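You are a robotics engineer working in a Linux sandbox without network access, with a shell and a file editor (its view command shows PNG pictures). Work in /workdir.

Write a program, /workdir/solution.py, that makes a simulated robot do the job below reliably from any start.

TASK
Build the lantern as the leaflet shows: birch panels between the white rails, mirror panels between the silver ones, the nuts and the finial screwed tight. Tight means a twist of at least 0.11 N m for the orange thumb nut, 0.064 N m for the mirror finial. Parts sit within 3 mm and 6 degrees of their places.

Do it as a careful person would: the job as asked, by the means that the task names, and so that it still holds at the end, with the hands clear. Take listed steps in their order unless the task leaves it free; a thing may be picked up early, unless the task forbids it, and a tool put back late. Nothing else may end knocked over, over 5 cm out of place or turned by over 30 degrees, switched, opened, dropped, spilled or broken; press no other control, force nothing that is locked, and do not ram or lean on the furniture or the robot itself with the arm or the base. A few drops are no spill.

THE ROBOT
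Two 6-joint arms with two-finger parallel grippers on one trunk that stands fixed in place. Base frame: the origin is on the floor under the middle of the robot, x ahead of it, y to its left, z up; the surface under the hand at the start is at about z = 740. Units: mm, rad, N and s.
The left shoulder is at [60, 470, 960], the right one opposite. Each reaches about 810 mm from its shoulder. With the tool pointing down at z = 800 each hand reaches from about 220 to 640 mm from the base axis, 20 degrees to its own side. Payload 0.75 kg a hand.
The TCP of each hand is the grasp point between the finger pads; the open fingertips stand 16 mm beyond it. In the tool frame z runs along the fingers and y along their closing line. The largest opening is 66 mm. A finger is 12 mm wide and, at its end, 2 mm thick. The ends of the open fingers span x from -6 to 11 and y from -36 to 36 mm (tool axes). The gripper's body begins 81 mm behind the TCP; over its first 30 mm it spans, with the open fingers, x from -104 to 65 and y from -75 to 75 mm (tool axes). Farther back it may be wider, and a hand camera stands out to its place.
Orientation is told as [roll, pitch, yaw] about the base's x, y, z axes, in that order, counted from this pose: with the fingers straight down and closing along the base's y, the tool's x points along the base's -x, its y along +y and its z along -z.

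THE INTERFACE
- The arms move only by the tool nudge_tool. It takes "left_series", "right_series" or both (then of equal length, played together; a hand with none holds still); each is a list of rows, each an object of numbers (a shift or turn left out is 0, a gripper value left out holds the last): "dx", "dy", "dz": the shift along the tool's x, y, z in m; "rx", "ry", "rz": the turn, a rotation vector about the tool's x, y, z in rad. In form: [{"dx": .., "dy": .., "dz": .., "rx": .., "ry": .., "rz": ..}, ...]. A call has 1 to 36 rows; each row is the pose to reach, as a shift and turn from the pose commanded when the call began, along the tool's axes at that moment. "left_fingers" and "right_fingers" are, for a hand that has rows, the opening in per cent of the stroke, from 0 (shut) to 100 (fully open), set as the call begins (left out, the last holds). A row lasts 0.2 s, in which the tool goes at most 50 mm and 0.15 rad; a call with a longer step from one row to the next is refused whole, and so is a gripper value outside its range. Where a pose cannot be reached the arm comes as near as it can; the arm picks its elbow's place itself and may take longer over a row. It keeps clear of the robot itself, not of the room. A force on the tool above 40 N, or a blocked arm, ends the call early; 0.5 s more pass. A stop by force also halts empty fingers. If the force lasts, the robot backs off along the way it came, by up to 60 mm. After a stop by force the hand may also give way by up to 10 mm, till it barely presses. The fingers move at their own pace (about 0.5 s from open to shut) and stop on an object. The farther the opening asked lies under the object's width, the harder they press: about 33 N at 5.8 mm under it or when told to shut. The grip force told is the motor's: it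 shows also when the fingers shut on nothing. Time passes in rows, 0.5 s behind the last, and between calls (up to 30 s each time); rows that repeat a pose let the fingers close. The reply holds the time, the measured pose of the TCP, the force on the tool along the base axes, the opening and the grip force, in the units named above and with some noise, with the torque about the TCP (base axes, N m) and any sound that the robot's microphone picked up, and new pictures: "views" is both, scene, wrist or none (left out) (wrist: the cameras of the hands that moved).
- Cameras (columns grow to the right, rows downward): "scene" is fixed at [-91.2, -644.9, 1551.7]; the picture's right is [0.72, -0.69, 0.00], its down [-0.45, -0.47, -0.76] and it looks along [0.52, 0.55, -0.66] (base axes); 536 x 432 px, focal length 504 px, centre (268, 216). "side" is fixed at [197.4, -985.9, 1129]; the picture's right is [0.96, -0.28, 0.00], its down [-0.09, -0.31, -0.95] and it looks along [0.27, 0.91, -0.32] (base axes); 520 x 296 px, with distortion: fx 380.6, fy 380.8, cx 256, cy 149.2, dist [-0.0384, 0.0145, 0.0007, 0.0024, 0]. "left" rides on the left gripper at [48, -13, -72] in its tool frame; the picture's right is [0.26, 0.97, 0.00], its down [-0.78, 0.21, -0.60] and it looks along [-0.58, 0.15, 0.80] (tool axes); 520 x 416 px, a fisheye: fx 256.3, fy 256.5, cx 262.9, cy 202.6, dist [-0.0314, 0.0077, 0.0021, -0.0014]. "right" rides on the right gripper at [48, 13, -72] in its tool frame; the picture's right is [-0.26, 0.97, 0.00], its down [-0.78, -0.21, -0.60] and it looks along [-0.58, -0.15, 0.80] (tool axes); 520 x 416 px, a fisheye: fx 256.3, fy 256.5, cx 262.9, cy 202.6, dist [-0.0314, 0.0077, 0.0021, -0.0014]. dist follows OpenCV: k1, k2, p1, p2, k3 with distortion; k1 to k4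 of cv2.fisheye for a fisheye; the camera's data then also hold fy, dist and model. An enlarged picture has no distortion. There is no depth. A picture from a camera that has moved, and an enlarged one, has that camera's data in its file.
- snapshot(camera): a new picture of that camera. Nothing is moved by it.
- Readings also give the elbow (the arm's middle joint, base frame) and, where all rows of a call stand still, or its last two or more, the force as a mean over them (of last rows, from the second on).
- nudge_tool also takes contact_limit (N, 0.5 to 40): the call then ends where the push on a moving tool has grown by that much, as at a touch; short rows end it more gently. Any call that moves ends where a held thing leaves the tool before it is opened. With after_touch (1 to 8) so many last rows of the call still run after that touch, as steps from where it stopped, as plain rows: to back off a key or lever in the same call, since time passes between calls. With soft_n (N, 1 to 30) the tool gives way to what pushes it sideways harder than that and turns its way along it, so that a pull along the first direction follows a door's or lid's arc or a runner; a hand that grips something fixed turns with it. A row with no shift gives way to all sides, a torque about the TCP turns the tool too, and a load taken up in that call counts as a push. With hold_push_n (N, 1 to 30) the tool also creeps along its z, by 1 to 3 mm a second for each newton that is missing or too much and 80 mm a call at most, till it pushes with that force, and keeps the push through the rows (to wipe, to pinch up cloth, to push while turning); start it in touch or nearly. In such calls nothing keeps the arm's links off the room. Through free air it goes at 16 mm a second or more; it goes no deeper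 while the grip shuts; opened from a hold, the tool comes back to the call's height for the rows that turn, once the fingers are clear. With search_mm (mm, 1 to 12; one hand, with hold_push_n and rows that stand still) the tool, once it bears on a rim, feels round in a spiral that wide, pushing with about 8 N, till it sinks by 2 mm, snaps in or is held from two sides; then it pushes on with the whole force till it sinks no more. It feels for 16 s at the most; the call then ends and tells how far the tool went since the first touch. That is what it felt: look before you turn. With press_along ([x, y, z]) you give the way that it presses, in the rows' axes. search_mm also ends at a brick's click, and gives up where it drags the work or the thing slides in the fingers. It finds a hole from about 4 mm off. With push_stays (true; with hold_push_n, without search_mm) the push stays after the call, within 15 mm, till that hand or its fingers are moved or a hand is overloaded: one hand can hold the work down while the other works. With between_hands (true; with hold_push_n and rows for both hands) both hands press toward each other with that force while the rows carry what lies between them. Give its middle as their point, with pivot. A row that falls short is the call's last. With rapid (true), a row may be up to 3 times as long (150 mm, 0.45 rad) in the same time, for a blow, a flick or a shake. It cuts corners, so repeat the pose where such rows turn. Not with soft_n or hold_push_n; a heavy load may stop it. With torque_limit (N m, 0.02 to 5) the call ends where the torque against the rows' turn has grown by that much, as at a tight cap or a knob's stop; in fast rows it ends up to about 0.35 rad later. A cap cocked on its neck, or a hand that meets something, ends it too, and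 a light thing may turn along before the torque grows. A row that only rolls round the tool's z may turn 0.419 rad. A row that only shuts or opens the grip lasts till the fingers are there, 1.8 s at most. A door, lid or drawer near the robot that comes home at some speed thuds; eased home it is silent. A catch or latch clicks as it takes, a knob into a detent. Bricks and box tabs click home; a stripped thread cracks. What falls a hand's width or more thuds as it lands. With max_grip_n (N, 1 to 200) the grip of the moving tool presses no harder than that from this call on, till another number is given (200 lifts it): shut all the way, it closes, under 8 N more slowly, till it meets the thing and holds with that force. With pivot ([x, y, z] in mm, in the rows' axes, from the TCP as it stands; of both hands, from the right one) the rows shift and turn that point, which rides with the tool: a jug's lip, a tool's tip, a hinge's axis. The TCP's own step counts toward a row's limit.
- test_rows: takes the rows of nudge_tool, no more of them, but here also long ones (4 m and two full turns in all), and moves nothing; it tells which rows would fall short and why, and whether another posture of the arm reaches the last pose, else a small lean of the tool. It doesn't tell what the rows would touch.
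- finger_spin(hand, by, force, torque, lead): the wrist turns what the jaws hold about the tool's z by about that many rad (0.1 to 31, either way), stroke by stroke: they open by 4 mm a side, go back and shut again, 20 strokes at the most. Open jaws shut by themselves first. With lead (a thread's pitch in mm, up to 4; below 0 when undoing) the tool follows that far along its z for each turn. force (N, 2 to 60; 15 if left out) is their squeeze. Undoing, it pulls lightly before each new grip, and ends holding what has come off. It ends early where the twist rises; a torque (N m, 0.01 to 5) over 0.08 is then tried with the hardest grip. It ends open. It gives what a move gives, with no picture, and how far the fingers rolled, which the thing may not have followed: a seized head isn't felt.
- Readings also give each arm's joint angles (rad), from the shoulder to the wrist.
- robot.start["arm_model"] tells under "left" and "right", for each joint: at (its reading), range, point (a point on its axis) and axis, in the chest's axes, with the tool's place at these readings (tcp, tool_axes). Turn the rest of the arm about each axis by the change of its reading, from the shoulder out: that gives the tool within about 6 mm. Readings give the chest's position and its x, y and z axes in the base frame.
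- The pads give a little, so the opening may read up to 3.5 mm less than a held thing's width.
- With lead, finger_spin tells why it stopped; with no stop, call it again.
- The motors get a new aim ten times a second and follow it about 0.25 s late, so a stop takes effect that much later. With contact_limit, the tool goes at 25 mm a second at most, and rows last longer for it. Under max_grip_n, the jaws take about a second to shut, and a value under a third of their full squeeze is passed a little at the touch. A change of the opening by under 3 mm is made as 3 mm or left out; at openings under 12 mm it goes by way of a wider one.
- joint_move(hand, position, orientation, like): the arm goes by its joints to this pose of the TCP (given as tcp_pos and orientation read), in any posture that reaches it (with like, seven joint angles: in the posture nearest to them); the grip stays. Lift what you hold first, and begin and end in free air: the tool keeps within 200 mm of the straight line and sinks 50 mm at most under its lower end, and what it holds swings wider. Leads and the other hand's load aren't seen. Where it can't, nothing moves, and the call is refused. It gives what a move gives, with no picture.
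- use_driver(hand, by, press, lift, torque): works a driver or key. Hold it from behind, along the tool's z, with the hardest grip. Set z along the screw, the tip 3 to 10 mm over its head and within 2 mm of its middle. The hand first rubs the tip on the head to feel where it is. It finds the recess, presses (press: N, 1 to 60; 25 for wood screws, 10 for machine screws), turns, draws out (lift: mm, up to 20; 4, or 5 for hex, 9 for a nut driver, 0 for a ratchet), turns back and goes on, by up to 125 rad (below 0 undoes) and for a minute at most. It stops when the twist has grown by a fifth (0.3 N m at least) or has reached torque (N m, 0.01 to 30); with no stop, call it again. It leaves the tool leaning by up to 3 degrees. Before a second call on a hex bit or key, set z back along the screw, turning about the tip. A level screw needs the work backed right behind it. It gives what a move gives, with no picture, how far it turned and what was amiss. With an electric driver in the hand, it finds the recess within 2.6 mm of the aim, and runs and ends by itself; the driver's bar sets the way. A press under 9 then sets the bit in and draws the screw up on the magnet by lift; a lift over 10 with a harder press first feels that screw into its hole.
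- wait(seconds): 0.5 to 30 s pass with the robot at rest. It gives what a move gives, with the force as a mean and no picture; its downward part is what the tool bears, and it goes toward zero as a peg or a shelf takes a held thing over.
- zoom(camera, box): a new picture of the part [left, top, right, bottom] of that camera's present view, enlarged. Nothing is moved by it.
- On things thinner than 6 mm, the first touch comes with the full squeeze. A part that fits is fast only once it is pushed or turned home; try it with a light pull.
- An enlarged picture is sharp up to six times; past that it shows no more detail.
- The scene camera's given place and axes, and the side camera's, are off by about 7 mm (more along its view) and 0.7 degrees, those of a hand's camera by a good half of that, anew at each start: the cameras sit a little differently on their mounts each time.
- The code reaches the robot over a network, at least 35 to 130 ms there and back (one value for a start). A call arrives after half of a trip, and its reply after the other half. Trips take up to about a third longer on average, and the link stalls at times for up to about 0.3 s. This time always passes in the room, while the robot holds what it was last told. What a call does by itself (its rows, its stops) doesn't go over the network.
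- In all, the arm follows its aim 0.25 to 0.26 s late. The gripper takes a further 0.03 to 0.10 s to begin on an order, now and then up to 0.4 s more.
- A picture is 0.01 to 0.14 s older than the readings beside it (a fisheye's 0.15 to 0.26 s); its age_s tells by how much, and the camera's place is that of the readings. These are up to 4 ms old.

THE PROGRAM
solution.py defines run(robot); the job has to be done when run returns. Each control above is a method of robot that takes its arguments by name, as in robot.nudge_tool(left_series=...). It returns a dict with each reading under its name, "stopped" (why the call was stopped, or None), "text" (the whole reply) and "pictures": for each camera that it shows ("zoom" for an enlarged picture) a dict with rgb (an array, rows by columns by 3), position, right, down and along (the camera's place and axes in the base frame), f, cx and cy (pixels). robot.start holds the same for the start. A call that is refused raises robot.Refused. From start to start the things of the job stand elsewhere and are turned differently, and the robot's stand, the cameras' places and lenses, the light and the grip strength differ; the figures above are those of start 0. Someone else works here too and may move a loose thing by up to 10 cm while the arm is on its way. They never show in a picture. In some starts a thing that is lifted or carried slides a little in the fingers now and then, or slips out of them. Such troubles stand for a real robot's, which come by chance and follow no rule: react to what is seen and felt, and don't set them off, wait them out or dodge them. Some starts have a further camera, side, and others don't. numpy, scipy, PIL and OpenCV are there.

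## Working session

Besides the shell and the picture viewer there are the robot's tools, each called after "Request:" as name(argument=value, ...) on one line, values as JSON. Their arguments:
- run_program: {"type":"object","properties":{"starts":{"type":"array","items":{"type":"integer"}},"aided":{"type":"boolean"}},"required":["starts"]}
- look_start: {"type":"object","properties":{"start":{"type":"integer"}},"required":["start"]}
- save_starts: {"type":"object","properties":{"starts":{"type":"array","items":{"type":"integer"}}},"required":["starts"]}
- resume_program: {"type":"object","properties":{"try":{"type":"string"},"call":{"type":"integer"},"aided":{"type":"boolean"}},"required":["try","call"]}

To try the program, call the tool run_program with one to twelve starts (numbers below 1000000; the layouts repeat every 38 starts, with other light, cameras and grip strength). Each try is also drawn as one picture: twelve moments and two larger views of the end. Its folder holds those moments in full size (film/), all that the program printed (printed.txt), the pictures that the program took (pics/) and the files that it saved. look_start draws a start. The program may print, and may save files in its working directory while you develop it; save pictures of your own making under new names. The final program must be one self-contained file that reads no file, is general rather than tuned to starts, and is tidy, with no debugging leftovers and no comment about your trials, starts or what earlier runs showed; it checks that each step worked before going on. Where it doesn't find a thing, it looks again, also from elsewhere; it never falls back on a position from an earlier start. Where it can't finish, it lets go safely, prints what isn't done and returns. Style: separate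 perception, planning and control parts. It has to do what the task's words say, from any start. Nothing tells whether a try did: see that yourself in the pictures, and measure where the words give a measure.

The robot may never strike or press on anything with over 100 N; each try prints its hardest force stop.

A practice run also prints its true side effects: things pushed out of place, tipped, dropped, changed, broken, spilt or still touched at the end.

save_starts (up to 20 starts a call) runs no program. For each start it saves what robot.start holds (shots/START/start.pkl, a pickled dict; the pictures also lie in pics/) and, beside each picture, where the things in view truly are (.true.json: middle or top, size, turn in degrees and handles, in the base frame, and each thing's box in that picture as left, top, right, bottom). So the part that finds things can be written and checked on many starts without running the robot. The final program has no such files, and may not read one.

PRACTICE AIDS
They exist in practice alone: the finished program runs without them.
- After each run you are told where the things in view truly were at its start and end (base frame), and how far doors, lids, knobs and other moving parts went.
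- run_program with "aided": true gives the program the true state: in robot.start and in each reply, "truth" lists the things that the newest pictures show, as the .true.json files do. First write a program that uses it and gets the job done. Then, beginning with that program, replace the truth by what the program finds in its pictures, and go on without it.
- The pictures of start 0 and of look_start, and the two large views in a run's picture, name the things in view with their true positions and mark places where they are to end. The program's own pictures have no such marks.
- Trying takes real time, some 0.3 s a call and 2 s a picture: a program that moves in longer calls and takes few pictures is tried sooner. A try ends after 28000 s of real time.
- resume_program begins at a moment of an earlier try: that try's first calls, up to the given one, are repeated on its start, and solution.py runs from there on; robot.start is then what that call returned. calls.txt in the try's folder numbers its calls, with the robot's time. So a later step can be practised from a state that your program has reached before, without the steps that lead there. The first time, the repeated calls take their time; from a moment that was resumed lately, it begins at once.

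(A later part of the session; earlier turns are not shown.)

```bash
cd /workdir && cat src/l_arm.py src/m_start.py; cat dev/lib.py; cat tmp/v1.py
```

```text
class Arm:
    """One arm with its hand and camera, working in the world's axes."""

    PAD_GIVE = 4.5

    def __init__(self, link, side, world):
        self.link, self.side, self.world = link, side, world
        self.drive = Drive(link, side)
        self.lens = View(link.robot.start["pictures"][side])
        self.other = self.load = None

    @property
    def calibration(self):
        return self.world.calibration

    @property
    def tool(self):
        return self.calibration.tool(self.side, self.drive.q)

    @property
    def goal(self):
        return self.calibration.tool(self.side, self.drive.goal)

    @property
    def held(self):
        """The pose of what the hand holds."""
        return self.tool @ self.load.in_hand

    def holding(self, pose):
        """The tool's pose at which what the hand holds is at a pose."""
        return pose @ inverse(self.load.in_hand)

    @property
    def hand(self):
        return Hand(self.side, self.drive.q, self.drive.opening, self.load)

    def room(self, *without, alone=False):
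        return self.world.room(self.side, [] if alone else [self.other.hand], without)

    def readings(self, tool):
        q = self.calibration.readings(self.side, tool)
        if q is None:
            raise Trouble("a pose is out of reach")
        return q

    def line(self, *tools):
        """The postures along straight lines through poses of the tool."""
        path = []
        for start, end in zip((self.goal, *tools), tools):
            count = int(max(np.array(gap(start, end)) / [8, 0.05])) + 1
            path += [self.readings(blend(start, end, step / count)) for step in range(1, count + 1)]
        return path

    def feels(self, width):
        """Whether the shut fingers have something of a width between them."""
        return self.drive.opening > max(1., width - self.PAD_GIVE)

    def _check(self, reply):
        """Raises what went wrong in a move, if anything did."""
        if self.load and not self.feels(self.load.grasp.width):
            lost, self.load = self.load.thing, None
            lost.pose = self.tool
            raise Lost(lost, "the %s slipped out of the fingers" % lost.kind.name)
        if reply["stopped"]:
            raise Trouble("the %s arm was stopped: %s" % (self.side, reply["stopped"]))

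    def follow(self, path, **options):
        self._check(self.drive.follow(path, **options))

    def glide(self, *tools, **options):
        """Goes along straight lines through poses of the tool."""
        self.follow(self.line(*tools), **options)

    def travel(self, q, opening=None, **options):
        """Goes to a posture by a free way."""
        widest = max(self.drive.opening, opening or 0)
        route = self.room().route(self.drive.goal, q, widest, self.load)
        if route is None:
            raise Blocked("no free way for the %s arm" % self.side)
        self.follow(route, opening=opening, **options)
        off = np.abs(self.drive.q - q).max()
        note("travel", self.side, len(route), off * 1e3, self.drive.sure)
        if off > 0.04 or not self.drive.sure:
            self.drive.restart(q)

    def _step_to(self, point, target):
        """The turns of the three big joints that take a point of the hand to a target."""
        q, step = self.drive.q, np.zeros(6)
        for _ in range(3):
            tool = self.calibration.tool(self.side, q + step)
            slopes = tool[:3, :3] @ (adjoint(shift(*-point)) @ jacobian(self.side, q + step))[:3, :3]
            step[:3] += np.linalg.solve(slopes, target - apply(tool, point))
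        return step, slopes

    def aim(self, point, target, hover, tolerance, tries=8):
        """Sets a point of the hand over a target, so that the shoulder alone can take it there.

        Only the shoulder moves without jerks, and the wrist's joints are the worst.
        """
        for _ in range(tries):
            step, slopes = self._step_to(point, target)
            sideways = slopes[:2] - np.outer(slopes[:2, 1], slopes[2] / slopes[2, 1])
            misses = np.linalg.norm(sideways, axis=0) * np.abs(step[:3])
            height = slopes[2, 1] * -step[1]
            note("aim", self.side, misses * np.sign(step[:3]), height)
            step[:3] *= misses > np.array([0.7, np.inf, 1.]) * tolerance
            if abs(height - hover) > hover / 2:
                step[1] = (hover - height) / slopes[2, 1]
            if not step.any():
                break
            self._check(self.drive.trim(step))

    def dip(self, point, height):
        """Takes a point of the hand to a height with the shoulder alone."""
        here = apply(self.tool, point)
        rate = self._step_to(point, here)[1][2, 1]
        step = np.array([0, (height - here[2]) / rate, 0, 0, 0, 0])
        self._check(self.drive.trim(step, rows=1 + int(abs(height - here[2]) / 4)))

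    def grip(self, force=FULL_GRIP):
        self.drive.work_fingers(0., max_grip_n=force)

    def let_go(self, opening):
        self.load = None
        self.drive.work_fingers(opening)

    def back_out(self):
        """Goes straight up from wherever the hand is."""
        self.drive.relax()
        self.drive.follow(self.room(alone=True).climb(self.drive.goal, self.drive.opening, self.load), speed=60.)

    def twist(self, axis):
        """The torque that is read about the vertical through a point (N m), the joints' friction included."""
        force, torque = (self.calibration.root[:3, :3] @ self.link.reply[self.side + name]
                         for name in ("_force", "_wrist_torque"))
        return (torque + np.cross(self.tool[:3, 3] - axis, force) / 1000)[2]

    def view_of(self, picture):
        q = self.drive.q
        tool = self.calibration.tool(self.side, q)
        blockers = [fingers(self.drive.opening).grown(1.5).at(tool),
                    hand_solids(self.other.side, self.other.drive.opening).grown(1.5).at(self.other.tool)]
        view = View(picture, tool @ self.calibration.mount[self.side], self.calibration.camera_cov(self.side, q),
                    Solids.join(blockers))
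        view.side, view.q = self.side, q
        return view

    def wide_picture(self):
        return self.link.call("snapshot", camera=self.side)["pictures"][self.side]

    def wide_view(self):
        return self.view_of(self.wide_picture())

    def close_view(self, points):
        """An enlarged view that takes in the given points, as far as the camera can."""
        pixels = self.lens.pixels(apply(inverse(self.calibration.camera(self.side, self.drive.q)), points))
        size = np.array(self.lens.rgb.shape[1::-1])
        low, high = np.clip(pixels.min(0), 0, size), np.clip(pixels.max(0), 0, size)
        half = np.clip((high - low).max() / 2 + 6, 42, size.min() / 2)
        middle = np.clip((low + high) / 2, half, size - half)
        frame = np.r_[middle - half, middle + half].tolist()
        return self.view_of(self.link.call("zoom", camera=self.side, box=frame)["pictures"]["zoom"])


class Screw:
    """Turns a threaded part down stroke by stroke, clockwise as seen from above.

    `angle` is how far the hand has turned within its sweep and `left` how far the part has yet to
    turn, both in degrees. The last strokes end with the fingers slipping, so the grip sets the twist.
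    """

    CATCH, TEST, OVERRUN = 60, 30, 540
    PUSH, RAISE = 5., 1.5
    FAST, SLOW = 1.4, 0.4

    def __init__(self, arm, put):
        self.arm, self.put, self.kind, self.grasp = arm, put, arm.load.thing.kind, arm.load.grasp
        self.thread, self.hold, self.sweep = self.kind.thread, inverse(arm.load.in_hand), round(put.sweep / DEG)
        self.angle, self.left = 0, self.thread.turn

    def pose(self, angle, left):
        return shift(z=self.thread.pitch * max(left, 0) / 360) @ self.put.pose @ turn_z(-angle * DEG)

    def tool(self, over):
        return shift(z=over) @ self.pose(self.angle, self.left) @ self.hold

    def _swing(self, angle, left, over, **options):
        count = 2 + abs(angle - self.angle) // 6
        steps = np.linspace((self.angle, self.left), (angle, left), count)
        path = [self.arm.readings(shift(z=over) @ self.pose(*step) @ self.hold) for step in steps]
        self.angle, self.left = angle, left
        self.arm.follow(path, **options)

    def start(self):
        """Turns the part a little under a light push, for the thread to catch."""
        by = min(self.CATCH, self.sweep)
        self._swing(by, self.left - by, -self.PUSH, speed=80.)

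    def turn(self, by, spin):
        """Grips the part and turns it on."""
        by = min(by, self.sweep - self.angle)
        wait = 2 if self.thread.grip == FULL_GRIP else 4
        self._swing(self.angle + by, self.left - by, 0., spin=spin, wait=wait, opening=0., max_grip_n=self.thread.grip)
        note("stroke", self.angle, self.left, self.arm.drive.opening, self.arm.twist(self.put.pose[:3, 3]), (self.arm.tool @ inverse(self.hold))[:3, 3] - self.pose(self.angle, self.left)[:3, 3])
        if not self.arm.feels(self.grasp.width):
            raise Trouble("the fingers came off the %s" % self.kind.name)

    def turn_back(self):
        """Lets go, and turns back to the first angle at which the fingers fit on the part again."""
        self.hold = self.grasp.tool
        angle = self.angle % (360 // self.kind.folds) if self.kind.folds else 0
        self._swing(angle, self.left, self.RAISE, spin=self.FAST, wait=2, opening=self.put.opening)
        note("back", (self.arm.tool @ inverse(self.hold))[:3, 3] - self.pose(self.angle, self.left)[:3, 3])

    def run_down(self):
        wrist = np.linalg.norm(apply(self.hold, (0, 0, -HAND))[:2])
        while self.left > 0:
            if self.angle == self.sweep:
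                self.turn_back()
            self.turn(self.left, min(self.FAST, np.sqrt(110 / (wrist + 1))))

    def tighten_round(self):
        """Tight once two short strokes have taken the twist, over what the same stroke reads with open fingers."""
        axis, passed = self.put.pose[:3, 3], 0
        self.turn_back()
        self._swing(self.TEST, self.left, 0., spin=self.SLOW)
        idle = self.arm.twist(axis)
        while passed < 2 and self.left > -self.OVERRUN:
            self.turn_back()
            self.turn(self.TEST, self.SLOW)
            note("twist", self.arm.twist(axis) - idle, idle)
            passed += self.arm.twist(axis) - idle > self.thread.twist
        return passed == 2

    def tighten_square(self):
        """Tight once the part stays behind and its corners force the fingers apart."""
        while self.left > -self.OVERRUN:
            if self.angle == self.sweep:
                self.turn_back()
            self.turn(self.TEST, self.SLOW)
            if self.arm.drive.opening > self.grasp.width + 1.5:
                return True
        return False

    def drive_home(self):
        self.run_down()
        if not (self.tighten_square() if self.kind.folds else self.tighten_round()):
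            raise Trouble("the %s doesn't get tight" % self.kind.name)


# ======================================================================
# The job: getting one's bearings
# ======================================================================

MAT_LEVEL = 750.
# Swing, tilt and roll of the tool (degrees) and the camera's distance for the views of the base.
CALIBRATION_VIEWS = ((0, 15, 0, 250), (0, 15, 70, 230), (-10, 25, 130, 230), (35, 30, -20, 240),
                     (0, 15, -70, 230), (-35, 30, 20, 240), (0, 42, 0, 250))


class Bench:
    """Both arms, and what is known about the table."""

    def __init__(self, robot):
        self.link = Link(robot)
        self.world = World(Calibration(shift(450, 0, MAT_LEVEL)))
        self.arms = {side: Arm(self.link, side, self.world) for side in SIDES}
        self.arms["left"].other, self.arms["right"].other = self.arms["right"], self.arms["left"]

    @property
    def calibration(self):
        return self.world.calibration

    @staticmethod
    def high_posture(side, swing, reach, tilt):
        """A posture high over the table, swung from straight ahead toward the other arm."""
        azimuth = SIGN[side] * swing * DEG
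        place = SHOULDER[side] + [reach * np.cos(azimuth), reach * np.sin(azimuth), 50]
        return backward(side, shift(*place) @ lean(azimuth, tilt * DEG))

    def parking(self, arm):
        return self.high_posture(arm.side, 25, 330, 5)

    def park(self, arm):
        arm.travel(self.parking(arm))

    def go(self, arm, q, then=(), **options):
        """Takes an arm to a posture. The other gives way if it bars that, or the tool's poses after it."""
        room = arm.room()
        if any(room.crowded(tool) for tool in (self.calibration.tool(arm.side, q), *then)):
            self.park(arm.other)
        try:
            arm.travel(q, **options)
        except Blocked:
            self.park(arm.other)
            arm.travel(q, **options)

    def wake(self):
        for arm in self.arms.values():
            arm.drive.restart(self.parking(arm))

    def spot_base(self, arm):
        """Looks for the base from high up. Returns the view, and the base's pose in it."""
        for swing, reach, tilt in ((52, 520, 20), (35, 500, 15), (70, 540, 25), (50, 400, 10), (52, 600, 35)):
            arm.drive.follow([self.high_posture(arm.side, swing, reach, tilt)], opening=STROKE, rest=2)
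            view = arm.wide_view()
            view.cov = np.zeros((6, 6))
            base = find_base(view, 0.)
            if base is not None:
                return view, base
        raise Trouble("the base isn't to be seen")

    def adopt_base(self, view, base):
        """Makes the base's axes the world's, with the long rods where the model has them."""
        view = copy.copy(view)
        view.pose, view.blockers = inverse(base) @ view.pose, view.blockers.at(inverse(base))
        if long_rods_swapped([view]):
            base = base @ turn_z(60 * DEG)
        base = inverse(self.calibration.root) @ base
        self.world.calibration = Calibration(shift(*base[:2, 3], MAT_LEVEL) @ turn_z(heading(base[:2, 0])))

    def anchor(self, view, doubtful=None):
        """Corrects a view's camera pose by the lantern in it, and learns from that. True if it could.

        A `doubtful` thing is left out of the lantern, and so is what may lie behind it.
        """
        loose, root = [thing for thing in self.world.things if not thing.placed], self.calibration.root
        lantern = Assembly([thing for thing in self.world.placed() if thing is not doubtful])
        probe = view.among(*(thing.solids for thing in loose), *([doubtful.solids.grown(2)] if doubtful else []))
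        probe.cov = np.zeros((6, 6))
        result = fit(lantern, np.eye(4), carry(view.pose, view.cov), [probe])
        note("anchor", view.side, result.match, result.count, to_twist(result.pose) / [1, 1, 1, DEG, DEG, DEG])
        keep("anchor", views=[probe], kind=lantern, pose=result.pose, guess=np.eye(4), cov=carry(view.pose, view.cov)) if len(self.world.placed()) > 1 else None
        if result.match < 0.48 or result.count < 50:
            return False
        view.pose, view.blockers = inverse(result.pose) @ view.pose, view.blockers.at(inverse(result.pose))
        view.cov = carry(inverse(view.pose), result.cov)
        self.calibration.saw_base(view.side, view.q, view.pose,
                                  adjoint(view.pose).T @ result.information @ adjoint(view.pose))
        for thing in loose:
            thing.pose = self.calibration.root @ inverse(root) @ thing.pose
        return True

    def renewed(self, view):
        """A view with its camera's pose as the calibration now has it."""
        pose = self.calibration.camera(view.side, view.q)
        view = copy.copy(view)
        view.blockers = view.blockers.at(pose @ inverse(view.pose))
        view.pose, view.cov = pose, self.calibration.camera_cov(view.side, view.q)
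        return view

    def calibrate(self, arm, first):
        """Shows an arm's camera the base from several sides. Returns those views."""
        view, base = self.spot_base(arm)
        camera = inverse(base) @ view.pose
        if first:
            self.adopt_base(view, base)
        expected = self.calibration.camera(arm.side, view.q)
        camera = min((turn_z(k * 60 * DEG) @ camera for k in range(6)), key=lambda pose: gap(pose, expected)[1])
        self.calibration.saw_base(arm.side, view.q, camera, np.linalg.inv(carry(inverse(camera), spread(0.6, 0.4))))
        views, pictures = [], []
        for swing, tilt, roll, distance in CALIBRATION_VIEWS:
            q = look_posture(arm.room(), (0, 0, PLATE_TOP), distance, *np.array([swing, tilt, roll]) * DEG)
            if q is not None:
                arm.travel(q, rest=1)
                pictures.append(arm.wide_picture())
                view = arm.view_of(pictures[-1])
                if self.anchor(view):
                    views.append(view)
        mount = find_mount(arm.side, pictures) if len(views) >= 4 else None
        if mount is None:
            raise Trouble("the %s camera could not be calibrated" % arm.side)
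        self.calibration.saw_fingers(arm.side, *mount)
        return views
import glob,pickle,time,sys,os
SRC=''.join(open(f).read() for f in sorted(glob.glob('/workdir/src/[a-z]_*.py')))
for a in sys.argv[1:]:
    if a.startswith('SCALE='): SRC=SRC.replace('SCALE = 1.008',a)
open('/workdir/tmp/all.py','w').write(SRC)
exec(compile(SRC,'/workdir/tmp/all.py','exec'))
np.set_printoptions(precision=2,suppress=True,linewidth=170)
from PIL import Image
sys.path.insert(0,'/workdir')
from mont import mont
def oldload(path):
    L=pickle.load(open(path+'/log.pkl','rb'))
    for e in L:
        for p in (e['reply'].get('pictures') or {}).values(): p['rgb']=cv2.imdecode(p['rgb'],1)
    return L
def draw(view,model,pose,sc=1.,im=None,col=(255,0,0),gamma=1.):
    if im is None: im=cv2.resize((255*(view.rgb/255)**gamma).clip(0,255).astype(np.uint8),None,fx=sc,fy=sc,interpolation=cv2.INTER_CUBIC)
    if model is None: return im
    E=visible_edges(model,pose,view)
    for u in (view.pixels(apply(inverse(view.pose)@pose,E[:,:3]))+.5)*sc-.5:
        cv2.circle(im,(int(u[0]*16),int(u[1]*16)),10,col,-1,cv2.LINE_AA,4)
    return im
def sheet(ims,cols=3,sc=1,out='/workdir/tmp/a.png'): mont([Image.fromarray(i) for i in ims],out,cols,sc)
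exec(open('/workdir/dev/harness.py').read())
def note(*a): print(' '.join('%.2f' % x if isinstance(x, (float, np.floating)) else str(x) for x in a))
np.set_printoptions(precision=2,suppress=True,linewidth=170)
def calls(run):
    out=[]
    with open(run+'/calls.pkl','rb') as f:
        while f.peek(1): out.append(pickle.load(f))
    return out
def replay(run):
    """(call, side, joint command path, q reading, reply, args)"""
    aim={}; out=[]; L=Link.__new__(Link)
    for n,name,a,r in calls(run):
        if name=='joint_move':
            ro,p,y=a['orientation']; s=a['hand']; aim[s]=shift(*a['position'])@turn_z(y)@turn_y(p)@turn_x(ro)@TOOL_DOWN
            L.reply=r; out.append((n,s,np.array([backward(s,aim[s])]),L.joints(s),r,a))
        if name=='nudge_tool':
            for s in SIDES:
                if s+'_series' in a and s in aim:
                    P=[aim[s]@from_twist(np.array([w[k] for k in ('dx','dy','dz','rx','ry','rz')])*[1e3,1e3,1e3,1,1,1]) for w in a[s+'_series']]
                    aim[s]=P[-1]; L.reply=r; Q=[backward(s,p) for p in P]
                    if all(q is not None for q in Q): out.append((n,s,np.array(Q),L.joints(s),r,a))
    return out
def scatter(x,y,xl,yl,title='',col=None,size=(380,260),grid=5,lines=False):
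    im=np.full((size[1],size[0],3),255,np.uint8); f=lambda a,b:(int((a-xl[0])/(xl[1]-xl[0])*size[0]),int((yl[1]-b)/(yl[1]-yl[0])*size[1]))
    gx,gy=grid if isinstance(grid,tuple) else (grid,grid)
    for g in np.arange(np.ceil(xl[0]/gx)*gx,xl[1],gx): cv2.line(im,f(g,yl[0]),f(g,yl[1]),(0,0,0) if abs(g)<1e-9 else (220,220,220))
    for g in np.arange(np.ceil(yl[0]/gy)*gy,yl[1],gy): cv2.line(im,f(xl[0],g),f(xl[1],g),(0,0,0) if abs(g)<1e-9 else (220,220,220))
    for k,(a,b) in enumerate(zip(x,y)):
        cv2.circle(im,f(a,b),2,(255,0,0) if col is None else col[k],-1)
        if lines and k: cv2.line(im,f(x[k-1],y[k-1]),f(a,b),(150,150,150))
    cv2.putText(im,title,(3,12),0,.4,(0,0,0)); cv2.rectangle(im,(0,0),(size[0]-1,size[1]-1),(0,0,0)); return im
exec(open('/workdir/dev/lib.py').read())
run,tags,lo,hi=sys.argv[1],sys.argv[2].split(','),int(sys.argv[3]),int(sys.argv[4])
ims=[]
for e in kept('/workdir/runs/'+run):
    if e['tag'] in tags and lo<=e['call']<=hi:
        for v in e['views']:
            sc=400/v.rgb.shape[1]
            im=draw(v,e['kind'],e['guess'],sc,col=(0,255,255),gamma=.7); im=draw(v,e['kind'],e['pose'],sc,im=im)
            cv2.putText(im,'%d %s %s'%(e['call'],e['tag'],v.side),(3,12),0,.45,(255,255,0)); ims.append(im)
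sheet(ims[:12],4)
```

```bash
cd /workdir && cat src/d_kit.py src/e_vision.py
```

```text
# ======================================================================
# Models: the kit
#
# A part's axes have their origin in the middle of its underside. The base's
# are the world's: side k faces k * 60 degrees, and rod k stands 30 degrees
# further on. The even rods are the long, threaded ones.
# ======================================================================

SCALE = 1.008
PLATE_RADIUS, PLATE_TOP = 83. * SCALE, 14.
RAILS = np.array([(49.59, 53.37), (58.52, 62.32)]) * SCALE
SLOT = RAILS.mean()
RAIL_HALF, RAIL_TOP = 20.97 * SCALE, 14 + 11.5 * SCALE
RING, RING_TOP = np.array([21.98, 25.9]) * SCALE, 14 + 8.73 * SCALE
ROD_CIRCLE, ROD_RADIUS = 64.61 * SCALE, 3.
ROD_TOPS = (14 + 111.2 * SCALE, 14 + 50.46 * SCALE) * 3
RODS = corners(6, ROD_CIRCLE, 0., 30 * DEG)


class Model:
    """A thing's shape: convex bodies, lasting edges, and upright cylinders whose outlines show."""

    def __init__(self, hulls, edges, cylinders=()):
        self.solids = Solids.of(hulls) if hulls else None
        self.skin = np.vstack([surface(h) for h in hulls]) if hulls else None
        self.lasting, self.cylinders = np.vstack(edges), cylinders

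    def edges(self, eye):
        return np.vstack([self.lasting] + [flanks(eye, **cylinder) for cylinder in self.cylinders])


class Assembly:
    """Things at their poses, as one model."""

    def __init__(self, things):
        self.things, self.solids = things, Solids.join([thing.solids for thing in things])

    def edges(self, eye):
        return np.vstack([moved(thing.kind.edges(apply(inverse(thing.pose), eye)), thing.pose) for thing in self.things])


def rail_hulls(side):
    return [apply(turn_z(side * 60 * DEG), box(rail, (-RAIL_HALF, RAIL_HALF), (PLATE_TOP, RAIL_TOP)))
            for rail in RAILS]


def rod_outline(rod, low=PLATE_TOP + 12, high=None):
    return dict(radius=ROD_RADIUS, low=low, high=high or ROD_TOPS[rod] - 2, centre=RODS[rod, :2], step=6.)


def base_model(rods):
    hulls = [prism(6, PLATE_RADIUS, 0, PLATE_TOP, 30 * DEG), prism(12, RING[1], PLATE_TOP, RING_TOP)]
    edges = [circle(-RING[0], RING_TOP, 1, 36), circle(RING[1], RING_TOP, 1, 36),
             polygon(corners(6, PLATE_RADIUS, PLATE_TOP, 30 * DEG), step=6.)]
    for side in range(6):
        hulls += rail_hulls(side)
        for near, far in RAILS:
            top = np.array([(near, -RAIL_HALF), (far, -RAIL_HALF), (far, RAIL_HALF), (near, RAIL_HALF)])
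            edges.append(moved(polygon(np.c_[top, [RAIL_TOP] * 4], 1, 5.), turn_z(side * 60 * DEG)))
        if rods:
            hulls.append(prism(6, ROD_RADIUS, PLATE_TOP, ROD_TOPS[side]) + RODS[side])
    return Model(hulls, edges, [rod_outline(rod) for rod in range(6) if rods])


BASE, BARE_BASE = base_model(rods=True), base_model(rods=False)

Grasp = namedtuple("Grasp", "tool width cost")
# A way for a part to rest on a level top: its pose there, the outline by which it is searched for,
# and how many turns about the vertical leave it alike (0: any).
Rest = namedtuple("Rest", "pose outline folds")
# A thread: its pitch, the degrees from where it catches to its seat, the twist that it needs, the grip for that.
Thread = namedtuple("Thread", "pitch turn twist grip")


class Kind(Model):
    """A kind of part: its shape, the turns about its axis that leave it alike, and how to hold it.

    Its first edges, and the others at their height, are its outline as it stands. A part that may
    topple has the sizes of its body along x, y and z, and one that `flips` is alike at both ends.
    """

    def __init__(self, name, shape, folds, grasps, body=None, flips=False, thread=None):
        super().__init__(*shape)
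        self.name, self.folds, self.thread = name, folds, thread
        self.grasps = sorted(grasps, key=lambda grasp: grasp.cost)
        self.height, self.radius = self.skin[:, 2].max(), np.hypot(*self.skin[:, :2].T).max()
        self.turns = [turn_z(2 * np.pi * k / (folds or 24)) for k in range(folds or 24)]
        self.rests = [Rest(np.eye(4), self.lasting[self.lasting[:, 2] == self.lasting[0, 2]], folds)]
        if body:
            thick, wide, long = body
            outline = polygon(rectangle(long / 2, wide / 2, thick if folds else thick / 2), count=16)
            self.rests.append(Rest(shift(z=thick / 2) @ turn_y(np.pi / 2) @ shift(z=-long / 2), outline, 1 + flips))
        ends = [np.eye(4), shift(z=self.height) @ turn_y(np.pi)][:1 + flips]
        self.lying_turns = [end @ turn_z(half) for end in ends for half in (0, np.pi)]


def grasps_at(point, width, azimuths=(0,), tilts=range(0, 71, 10), floor=1.5, cost=0.):
    """Grasps with the pads at a point, or as much higher as keeps the fingertips over a floor."""
    for azimuth, tilt, roll in itertools.product(azimuths, tilts, (0, 180)):
        tool = shift(*point) @ lean(azimuth * DEG, tilt * DEG, roll * DEG) @ shift(*-PAD)
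        lift = max(0., floor - apply(tool, FINGER.points)[:, 2].min())
        yield Grasp(shift(z=lift) @ tool, width, cost + abs(tilt - 15) / 30 + (tilt / 55) ** 4 + roll / 150)


def rectangle(x, y, z):
    return np.array([(-x, -y, z), (x, -y, z), (x, y, z), (-x, y, z)], float)


def uprights(points, low, high, step):
    return [line((x, y, low), (x, y, high), (x, y, 0), 0, step) for x, y, _ in points]


def candle_kind():
    radius, top = 22., 52.4
    shape = ([prism(24, radius, 0, top), prism(6, 5.5, top, 74)], [circle(radius, top, 0, 36), circle(radius, 0, 0, 36)],
             [dict(radius=radius, low=2, high=top - 2)])
    grasps = [*grasps_at((0, 0, 36), 2 * radius), *grasps_at((0, 0, 45), 2 * radius, cost=0.5)]
    return Kind("candle", shape, 0, grasps, (2 * radius, 2 * radius, top))


def post_kind():
    radius, top = 8., 94.
    shape = ([prism(16, radius, 0, top)], [circle(radius, top, 1), circle(-3.2, top, 1, 16), circle(radius, 0)],
             [dict(radius=radius, low=2, high=top - 2)])
    grasps = [*grasps_at((0, 0, 70), 2 * radius), *grasps_at((0, 0, 82), 2 * radius, cost=0.8)]
    return Kind("post", shape, 0, grasps, (2 * radius, 2 * radius, top), flips=True)


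def panel_kind(name):
    """A panel is held by its faces, the nearer its corner the less gladly; lying flat, by its edges."""
    thick, half, top = 2.45, 22.9, 93.
    edges = [polygon(rectangle(thick, half, top), 1), polygon(rectangle(thick, half, 0))]
    edges += uprights(rectangle(thick, half, 0), 0, top, 4.)
    spots = ((0, 75, 0., range(0, 41, 10)), (0, 82, 0.6, range(0, 51, 10)), (12, 82, 1.2, range(0, 51, 10)),
             (0, 89, 2., range(40, 66, 5)), (12, 89, 2.5, range(40, 66, 5)),
             (0, 92, 4., (60, 65, 70)), (-6, 92, 4., (60, 65, 70)), (-11, 93, 4.5, (55, 60, 65)),
             (-15, 94, 5.5, (55, 60, 65)))
    grasps = [grasp for way in (1, -1) for along, z, cost, tilts in spots
              for grasp in grasps_at((0, way * along, z), 2 * thick, (90 * way,), tilts, cost=cost)]
    for grasp in grasps_at((0, 0, 62), 2 * half, tilts=(55, 65, 75)):
        onto_mat = thick + 1.5 - apply(grasp.tool, FINGER.points)[:, 0].max()
        grasps.append(grasp._replace(tool=shift(x=onto_mat) @ grasp.tool))
    shape = [box((-thick, thick), (-half, half), (0, top))], edges
    return Kind(name, shape, 2, grasps, (2 * thick, 2 * half, top), flips=True)


def frame_kind():
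    top = 8.2
    outer, inner = corners(6, 83.2, 0, 30 * DEG), corners(6, 43.9, 0, 30 * DEG)
    hulls = [np.vstack([ring[[k - 1, k]] + [0, 0, z] for ring in (outer, inner) for z in (0, top)]) for k in range(6)]
    edges = [polygon(ring + [0, 0, z], step=5., hole=ring is inner) for ring in (outer, inner) for z in (top, 0)]
    edges += [moved(circle(-3.8, top, 0, 12), shift(*rod)) for rod in RODS[::2]]
    grasps = [grasp for side in (0, 60) for grasp in
              grasps_at(apply(turn_z(side * DEG), (55, 0, 0)), 34., (side + 90, side - 90), range(0, 51, 10), 1.2)]
    return Kind("frame", (hulls, edges), 3, grasps)


def roof_kind():
    eaves, ridge = corners(6, 52.1, 8.5, 30 * DEG), corners(6, 13.9, 28.6, 30 * DEG)
    knob, knob_top = 11.8, 39.8
    hulls = [np.vstack([eaves, eaves - [0, 0, 3], ridge]), prism(6, 43., 0, 5.5, 30 * DEG),
             prism(16, knob, 28.6, knob_top), prism(6, 3., knob_top, 48.5)]
    edges = [polygon(eaves, step=5.), circle(knob, knob_top)]
    edges += [line(low, high, np.cross((0, 0, 1), low), 0, 5.) for low, high in zip(eaves, ridge)]
    return Kind("roof", (hulls, edges, [dict(radius=knob, low=30, high=39)]), 6,
                grasps_at((0, 0, 0), 2 * knob, (0, 15, 30, 45), floor=30.))


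def nut_kind():
    radius, top = 10.75, 14.5
    shape = ([np.vstack([prism(24, radius, 0, top), corners(12, 4.5, 20.5)])],
             [circle(radius, top, 0, 36), circle(radius, 0, 0, 36)], [dict(radius=radius, low=1, high=top - 1, step=2.)])
    return Kind("nut", shape, 0, grasps_at((0, 0, 0), 21., tilts=(0, 10, 20, 30, 35, 40, 45, 50, 60, 70), floor=2.), (2 * radius, 2 * radius, top),
                thread=Thread(1., 2130, 0.11, FULL_GRIP))


def finial_kind():
    half, top = 12.2, 23.
    edges = [polygon(rectangle(half, half, top), step=2.), polygon(rectangle(12, 12, 0), step=6.)]
    edges += uprights(rectangle(12, 12, 0), 0, top, 3.)
    return Kind("finial", ([box((-half, half), (-half, half), (0, top))], edges), 4, grasps_at((0, 0, 9), 24., floor=3.),
                thread=Thread(0.8, 2130, 0.064, 8.))


CANDLE, POST, FRAME, ROOF, NUT, FINIAL = (make() for make in
                                          (candle_kind, post_kind, frame_kind, roof_kind, nut_kind, finial_kind))
BIRCH, MIRROR = panel_kind("birch panel"), panel_kind("mirror panel")
PANELS = (BIRCH, MIRROR)
HOLDER = Model([box((-11, 11), (-24, 24), (0, 13))], [polygon(rectangle(11, 24, 13))])
KIT = {CANDLE: 1, POST: 6, BIRCH: 3, MIRROR: 3, FRAME: 1, NUT: 3, ROOF: 1, FINIAL: 1}

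FLOOR = 15.8
POST_TOP = FLOOR + 94.8
FRAME_TOP = POST_TOP + 8.5
ROOF_FOOT = FRAME_TOP - 5.5
KNOB_TOP, STUD_TOP = ROOF_FOOT + 39.8, ROOF_FOOT + 48.5

# A place for a part: its pose there, the turns that do as well, and the way out as steps aside (along
# the part's x) and up. If something takes the part in, `mouth` is the height of the part's underside
# where the two first meet. `skews` are the angles by which a hand may stand askew there, and `drops`
# the heights from which the part may slide the rest of the way by itself. `on` is the kind of part
# that carries the place, if that isn't the base.
Place = namedtuple("Place", "kind pose turns way mouth skews drops on", defaults=[None, (0.,), (0.,), None])


def seat(kind, pose, mouth, over=24., on=None):
    return Place(kind, pose, kind.turns, [(0, mouth - pose[2, 3] + over)], mouth, on=on)


def slot(kind, side):
    """A panel comes down beside the two posts and then goes in between them."""
    over = RAIL_TOP - FLOOR + 10
    return Place(kind, turn_z(side * 60 * DEG) @ shift(SLOT, 0, FLOOR), kind.turns,
                 [(0, over), (15, over), (15, POST_TOP - FLOOR + 16)], RAIL_TOP, drops=(0., 3., 6., 7.))


def leaflet(white_sides):
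    """The leaflet's steps in their order, each a list of places."""
    return [[seat(CANDLE, shift(z=FLOOR), RING_TOP, over=55.)],
            [seat(POST, shift(*RODS[rod, :2], FLOOR), ROD_TOPS[rod]) for rod in range(6)],
            [slot(BIRCH, side) for side in range(6) if side in white_sides],
            [slot(MIRROR, side) for side in range(6) if side not in white_sides],
            [seat(FRAME, shift(z=POST_TOP), ROD_TOPS[0])],
            [seat(NUT, shift(*RODS[rod, :2], FRAME_TOP), ROD_TOPS[rod]) for rod in (0, 2, 4)],
            [seat(ROOF, shift(z=ROOF_FOOT), FRAME_TOP, over=32., on=FRAME)],
            [seat(FINIAL, shift(z=KNOB_TOP), STUD_TOP, on=ROOF)]]


# ======================================================================
# Perception: pictures, and fitting a model's edges to them
# ======================================================================

class View:
    """A picture with its camera's pose, that pose's covariance and what may hide things in it."""

    FISHEYE_EDGE = 1.03

    def __init__(self, picture, pose=None, cov=None, blockers=None):
        self.rgb = cv2.GaussianBlur(picture["rgb"].astype(np.float32), (0, 0), 0.7)
        self.focal = np.array([picture["f"], picture.get("fy", picture["f"])])
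        self.centre = np.array([picture["cx"], picture["cy"]]) - 0.5
        self.bend = picture["dist"] if picture.get("model") == "fisheye" else None
        self.pose, self.cov, self.blockers = pose, cov, blockers

    @property
    def eye(self):
        return self.pose[:3, 3]

    def among(self, *solids):
        """The same view with more that may hide things."""
        view = copy.copy(self)
        view.blockers = Solids.join([self.blockers, *solids])
        return view

    def pixels(self, local):
        """Where points given in the camera's axes lie in the picture."""
        if self.bend is None:
            return local[..., :2] / np.maximum(local[..., 2:], 1e-3) * self.focal + self.centre
        radius = np.maximum(np.hypot(local[..., 0], local[..., 1]), 1e-9)
        angle = np.arctan2(radius, local[..., 2])
        bent = angle * np.polyval([*self.bend[3::-1], 1.], angle ** 2)
        return local[..., :2] * (bent / radius)[..., None] * self.focal + self.centre

    def covers(self, pixels, margin=4):
        size = np.array(self.rgb.shape[1::-1])
        inside = ((pixels > margin) & (pixels < size - 1 - margin)).all(-1)
        if self.bend is not None:
            inside &= np.linalg.norm((pixels - self.centre) / self.focal, axis=-1) < self.FISHEYE_EDGE
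        return inside

    def sample(self, pixels):
        pixels = np.clip(pixels, -9, 9999).astype(np.float32)
        return cv2.remap(self.rgb, pixels[..., 0], pixels[..., 1], cv2.INTER_LINEAR,
                         borderMode=cv2.BORDER_REPLICATE)

    def sees(self, points):
        seen = self.covers(self.pixels(apply(inverse(self.pose), points)))
        if self.blockers is not None and seen.any():
            seen[seen] = ~self.blockers.hide(self.eye, points[seen])
        return seen

    def colours(self, points):
        """The colours at those of the points that are in sight."""
        points = points[self.sees(points)]
        if not len(points):
            return np.zeros((0, 3))
        return self.sample(self.pixels(apply(inverse(self.pose), points))[None])[0]


class Trace:
    """How strong an edge there is along the normal of each of a model's edge points."""

    STEP = 0.5

    def __init__(self, view, pose, edges, cov, least=2.):
        to_camera = inverse(view.pose) @ pose
        local, turn = apply(to_camera, edges[:, :3]), to_camera[:3, :3]
        self.pixels = view.pixels(local)
        rates = np.stack([view.pixels(local + 0.01 * axis) - self.pixels for axis in turn.T], 2) / 0.01
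        along = np.einsum("nij,nj->ni", rates, edges[:, 3:6])
        along /= np.linalg.norm(along, axis=1, keepdims=True) + 1e-9
        normal = along[:, ::-1] * [1, -1]
        normal *= np.where(np.einsum("ni,nij,nj->n", normal, rates, edges[:, 6:9]) < 0, -1, 1)[:, None]
        slope = np.einsum("ni,nij->nj", normal, rates)
        self.normal = normal
        self.jacobian = np.c_[slope, np.cross(edges[:, :3], slope)]
        self.scale = np.median(np.linalg.norm(slope, axis=1))
        deviation = np.sqrt(np.einsum("ni,ij,nj->n", self.jacobian, cov, self.jacobian))
        self.reach = float(np.clip(3 * np.percentile(deviation, 90), least, 60))
        steps = np.arange(-np.ceil(self.reach) - 1.5, np.ceil(self.reach) + 1.6, self.STEP)
        spots = self.pixels[:, None] + steps[:, None] * normal[:, None]
        colours = sum(view.sample(spots + aside * along[:, None]) for aside in (-1.5, 0, 1.5)) / 3
        drop, shade = colours[:, :-2] - colours[:, 2:], edges[:, 9:]
        contrast = np.where(shade == 0, np.sqrt((drop ** 2).mean(2)), drop @ np.float32([.5, .3, .2]) * shade)
        brightness = colours[:, 1:-1].mean(2)
        self.strength = np.maximum(contrast, 0) * np.sqrt(150 / (brightness + 30))
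        self.offsets = steps[1:-1]

    def appeal(self, blur):
        """Between 0 and 1 for each point and offset: is there an edge about here?"""
        score = self.strength ** 2 / (self.strength ** 2 + 7. ** 2)
        width = max(1, int(blur / self.STEP))
        score = gaussian_filter1d(maximum_filter(score, (1, width)), blur / self.STEP / 2, axis=1)
        return score - score.mean(1, keepdims=True)

    def nearest(self):
        """The offset and the weight of the most likely edge for each point."""
        left, middle, right = self.strength[:, :-2], self.strength[:, 1:-1], self.strength[:, 2:]
        peaks = (middle >= left) & (middle > right) & (middle > 2.5)
        offsets = self.offsets[1:-1]
        score = np.where(peaks, np.sqrt(middle) * np.exp(-0.5 * (offsets / (0.7 * self.reach)) ** 2), 0)
        best = np.arange(len(score)), score.argmax(1)
        curve = np.minimum(left[best] - 2 * middle[best] + right[best], -1e-6)
        offset = offsets[best[1]] + np.clip(0.5 * (left[best] - right[best]) / curve, -1, 1) * self.STEP
        return offset, np.where(score[best] > 0, np.minimum(middle[best] / 12, 1), 0)


# `match` is the share of a model's edge points in sight that met an edge, `worst` that share among
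# the edges of the direction that did worst, and `count` the number of those points.
Fit = namedtuple("Fit", "pose cov information match worst count")


def visible_edges(model, pose, view):
    eye = apply(inverse(pose), view.eye)
    edges = model.edges(eye)
    if model.solids is not None:
        edges = edges[~model.solids.grown(-0.4).hide(eye, edges[:, :3])]
    return edges[view.sees(apply(pose, edges[:, :3]))]


def best_twist(traces, cov):
    """The twist under which the edges are best met, by a sampling search that narrows down."""
    random = np.random.default_rng(0)
    prior = np.linalg.inv(cov)
    mean, scatter = np.zeros(6), cov * 1.5
    for share in (5, 7, 10, 14, 20):
        twists = mean + random.standard_normal((500, 6)) @ np.linalg.cholesky(scatter).T
        twists[0] = mean
        score = -0.5 * np.einsum("ni,ij,nj->n", twists, prior, twists)
        for trace in traces:
            appeal = trace.appeal(max(1.5, trace.reach / share))
            columns = np.rint((trace.jacobian @ twists.T - trace.offsets[0]) / trace.STEP).astype(int)
            columns = np.clip(columns, 0, appeal.shape[1] - 1)
            score += 0.4 * np.take_along_axis(appeal, columns, 1).sum(0)
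        best = twists[np.argsort(-score)[:25]]
        mean, scatter = best[:8].mean(0), np.cov(best.T) * 1.3 + scatter * 0.08
    return mean


def worst_share(normals, met):
    weights = (normals @ corners(12, 1., 0.)[:6, :2].T) ** 4
    return (met @ weights / (weights.sum(0) + 1e-9)).min()


def fit(model, guess, cov, views):
    """The pose near a guess at which a model's edges lie best on the views' edges.

    Each view's camera may be off by its own covariance.
    """
    prior = np.linalg.inv(cov)
    shown = [(view, visible_edges(model, guess, view)) for view in views]
    shown = [(view, edges) for view, edges in shown if len(edges) >= 6]
    if not shown:
        return Fit(guess, cov, np.zeros((6, 6)), 0., 0., 0)
    doubts = [carry(inverse(guess) @ view.pose, view.cov) + spread(1e-3, 1e-4) for view, _ in shown]
    traces = [Trace(view, guess, edges, cov + doubt, 4.) for (view, edges), doubt in zip(shown, doubts)]
    pose = guess @ from_twist(best_twist(traces, cov))
    widest = max(trace.reach for trace in traces)
    own = [np.zeros(6) for _ in shown]
    for round_, reach in enumerate((np.clip(widest / 5, 3.5, 8), 3.5, 2.5, 2.)):
        if round_ in (0, 2):
            sights = [visible_edges(model, pose, view) for view, _ in shown]
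        found = []
        for index, (view, _) in enumerate(shown):
            if len(sights[index]):
                trace = Trace(view, pose @ from_twist(own[index]), sights[index], np.zeros((6, 6)), reach)
                offset, weight = trace.nearest()
                found.append((index, trace, offset + trace.jacobian @ own[index], weight))
        step, away = np.zeros(6), to_twist(inverse(guess) @ pose)
        for tolerance in (reach / 2, reach / 3, reach / 4):
            information, pull, couplings = np.zeros((6, 6)), np.zeros(6), []
            for index, trace, offset, weight in found:
                noise = max(tolerance, 0.5, 0.12 * trace.scale)
                rest = offset - trace.jacobian @ (step + own[index])
                weighted = trace.jacobian.T * (0.3 * weight / noise ** 2 / (1 + (rest / noise) ** 2 / 2) ** 2)
                hessian, gradient = weighted @ trace.jacobian, weighted @ offset
                gain = np.linalg.inv(hessian + np.linalg.inv(doubts[index]))
                information += hessian - hessian @ gain @ hessian
                pull += gradient - hessian @ gain @ gradient
                couplings.append((index, gain @ gradient, gain @ hessian))
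            step = np.linalg.solve(information + prior, pull - prior @ away)
            for index, alone, shared in couplings:
                own[index] = alone - shared @ step
        pose = pose @ from_twist(step)
    met = [(weight > 0.25) & (np.abs(offset - trace.jacobian @ (step + own[index])) < max(0.9, 0.25 * trace.scale))
           for index, trace, offset, weight in found]
    if not met:
        return Fit(guess, cov, np.zeros((6, 6)), 0., 0., 0)
    worst = np.mean([worst_share(trace.normal, hits) for (_, trace, _, _), hits in zip(found, met)])
    met, information = np.concatenate(met), (information + information.T) / 2
    return Fit(pose, np.linalg.inv(information + prior), information, met.mean(), worst, len(met))


def better(first, second):
    """The first of two fits, unless the second is clearly better."""
    return second if second.match > first.match + 0.04 and second.count > 0.6 * first.count else first


def fit_again(first, model, guesses, cov, views):
    return better(first, max((fit(model, guess, cov, views) for guess in guesses), key=lambda result: result.match))
```

```bash
cd /workdir && for s in 47 132 117 384 52; do echo "== $s"; grep -E " seen " runs/018_start$s/log.txt | grep -E "panel|candle" | cut -c1-150; done; python3 tmp/v1.py 018_start117 seen 300 560
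```

```text
== 47
  65  133.1 seen candle 0.91 0.79 82 [ 0.45  0.12 -1.21 -0.14 -0.19 -6.32]
 282  435.7 seen birch panel 0.81 0.78 95 [ 1.14 -0.01 -0.69  0.06 -0.01  0.35]
 308  472.1 seen birch panel 0.85 0.50 95 [ 1.38  0.12 -0.67  0.13 -0.07 -0.22]
 334  509.6 seen birch panel 0.87 0.07 95 [-0.1   0.14 -0.74 -0.12 -0.08 -0.55]
 425  734.4 seen birch panel 0.65 0.47 102 [ 1.91 -2.25 -3.86 -3.45 -0.86  1.21]
 462  788.3 seen mirror panel 0.85 0.07 95 [ 0.44 -0.32 -0.85  0.09  0.02  0.58]
 476  818.5 seen mirror panel 0.84 0.04 57 [ 1.17  0.05 -0.09  0.06 -0.13  0.37]
 490  847.4 seen mirror panel 0.87 0.52 95 [-0.92  0.06 -0.79  0.04  0.19  0.46]
 520  887.9 seen mirror panel 0.81 0.05 95 [ 0.2  -1.83 -0.74  0.14 -0.17  0.76]
 534  920.9 seen mirror panel 0.63 0.49 99 [-0.2   1.81 -6.09  3.34 -0.54  0.63]
 562  960.8 seen mirror panel 0.97 0.85 120 [ 0.05  0.82 -0.59 -0.03 -0.16 -0.06]
 593 1005.8 seen mirror panel 0.81 0.51 95 [-0.4  -0.71 -0.6  -0.    0.37  0.63]
== 132
  73  146.7 seen candle 0.99 0.97 73 [ 1.37  0.09  0.33 -0.59 -0.51 -5.3 ]
 287  483.6 seen birch panel 0.89 0.51 94 [0.08 1.12 0.05 0.02 0.02 1.36]
 311  530.9 seen birch panel 0.76 0.68 76 [-0.47  5.73 -0.81  0.06  0.01  0.06]
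 354  595.7 seen birch panel 0.88 0.52 94 [ 0.67  1.12 -0.09  0.02  0.05 -0.49]
 379  635.7 seen birch panel 0.71 0.16 91 [ 2.05 -1.62 -0.38  0.28  0.35  0.04]
 393  667.3 seen birch panel 0.80 0.17 81 [-0.84 -1.15 -0.4   0.12  0.55 -0.51]
 407  712.0 seen birch panel 0.78 0.50 94 [ 0.15  1.54 -0.22 -0.03  0.09  0.82]
 441  777.8 seen birch panel 0.89 0.55 76 [ 1.71  1.04 -3.68 -0.28 -0.34 -0.45]
 467  851.4 seen birch panel 0.99 0.96 105 [-0.03 -0.46 -0.35 -0.13  0.05 -0.24]
 489  889.7 seen birch panel 0.87 0.83 120 [ 0.25 -0.94 -0.33  0.15  0.1  -0.12]
 516  929.8 seen mirror panel 0.87 0.58 94 [-0.53 -2.    0.91 -0.01  0.05  0.42]
 544  982.2 seen mirror panel 0.89 0.57 94 [ 1.    1.46  1.11  0.07 -0.01  0.79]
 567 1018.8 seen mirror panel 0.91 0.90 120 [ 0.73 -1.72 -1.78  0.07 -0.3  -0.31]
 597 1065.2 seen mirror panel 0.91 0.67 94 [ 1.35  1.71  0.58  0.05 -0.06  0.58]
== 117
  70  140.1 seen candle 0.96 0.93 84 [-1.19  0.05 -1.14  0.12 -0.3  -4.82]
 276  397.2 seen birch panel 0.74 0.68 95 [ 0.88 -0.17 -0.2  -0.03 -0.12  1.11]
 299  425.0 seen birch panel 0.81 0.53 95 [ 0.56  0.06 -0.64  0.09 -0.05  1.  ]
 323  457.1 seen birch panel 0.76 0.04 95 [-0.08  1.46 -0.42  0.15  0.01 -0.05]
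 362  547.5 seen birch panel 0.57 0.24 102 [-0.09  2.62 -2.92  2.2   0.93  0.53]
 399  597.9 seen mirror panel 0.87 0.69 103 [ 0.35  1.58 -0.46 -0.17 -0.06 -0.9 ]
 493  699.9 seen mirror panel 0.72 0.51 95 [ 0.25 -1.01  0.57 -0.04  0.08  1.16]
 522  740.6 seen mirror panel 0.79 0.05 95 [ 0.33  0.6   0.23 -0.01 -0.14  1.22]
 536  769.2 seen mirror panel 0.80 0.10 94 [ 0.45  0.75 -0.54  0.37 -0.61 -1.25]
 550  797.8 seen mirror panel 0.76 0.06 95 [-0.1  -0.03  0.31  0.32  0.79 -0.68]
== 384
  65  130.1 seen candle 0.11 0.05 83 [ 5.83 -6.02  0.07  0.02  0.01 -0.02]
  81  173.1 seen candle 0.88 0.79 82 [-0.19 -0.7   1.07 -0.08 -0.18  6.61]
 103  203.0 seen candle 0.98 0.97 84 [-0.64  1.94 -1.04  0.32 -0.25 -5.84]
== 52
  65  131.1 seen candle 0.98 0.96 84 [-0.1   0.06 -0.83 -0.04 -0.08  4.52]
 280  442.4 seen birch panel 0.85 0.82 95 [-0.38 -0.16 -0.29  0.16  0.25  0.96]
 312  501.7 seen birch panel 0.76 0.49 95 [-0.17 -0.15 -0.41  0.08  0.24  0.99]
 337  544.0 seen birch panel 0.86 0.68 121 [0.75 0.29 0.43 0.13 0.17 0.44]
 360  584.7 seen birch panel 0.74 0.54 94 [-0.76  0.47 -0.49  0.05  0.03 -0.01]
 387  626.6 seen birch panel 0.88 0.39 121 [ 0.8   1.07 -0.04 -0.17 -0.57  0.3 ]
 412  679.2 seen birch panel 0.94 0.92 106 [ 1.17  0.15 -0.26 -0.06 -0.13 -0.06]
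 439  741.2 seen birch panel 0.94 0.92 106 [ 1.22 -0.27  0.09 -0.26 -0.16 -0.06]
 459  803.3 seen birch panel 1.00 1.00 19 [ 0.01  0.42 -0.   -0.01 -0.    0.  ]
 473  851.8 seen birch panel 0.74 0.46 73 [ 0.71 -0.95  0.94 -0.28 -0.04 -0.01]
 500  920.2 seen birch panel 0.95 0.89 37 [ 1.67  0.16  1.41 -0.57  0.89  2.27]
 520  983.0 seen birch panel 0.73 0.46 83 [ 1.31 -1.64  1.29 -0.53 -0.12  0.01]
 547 1051.2 seen birch panel 0.83 0.70 42 [ 4.81 -0.81  2.39 -0.4  -0.57  2.44]
 569 1107.2 seen birch panel 0.97 0.96 39 [ 2.46  0.08  1.46  0.01 -0.39  2.57]
 591 1162.8 seen birch panel 0.68 0.46 79 [ 1.04 -0.67  0.49  0.16  0.05 -0.01]
```

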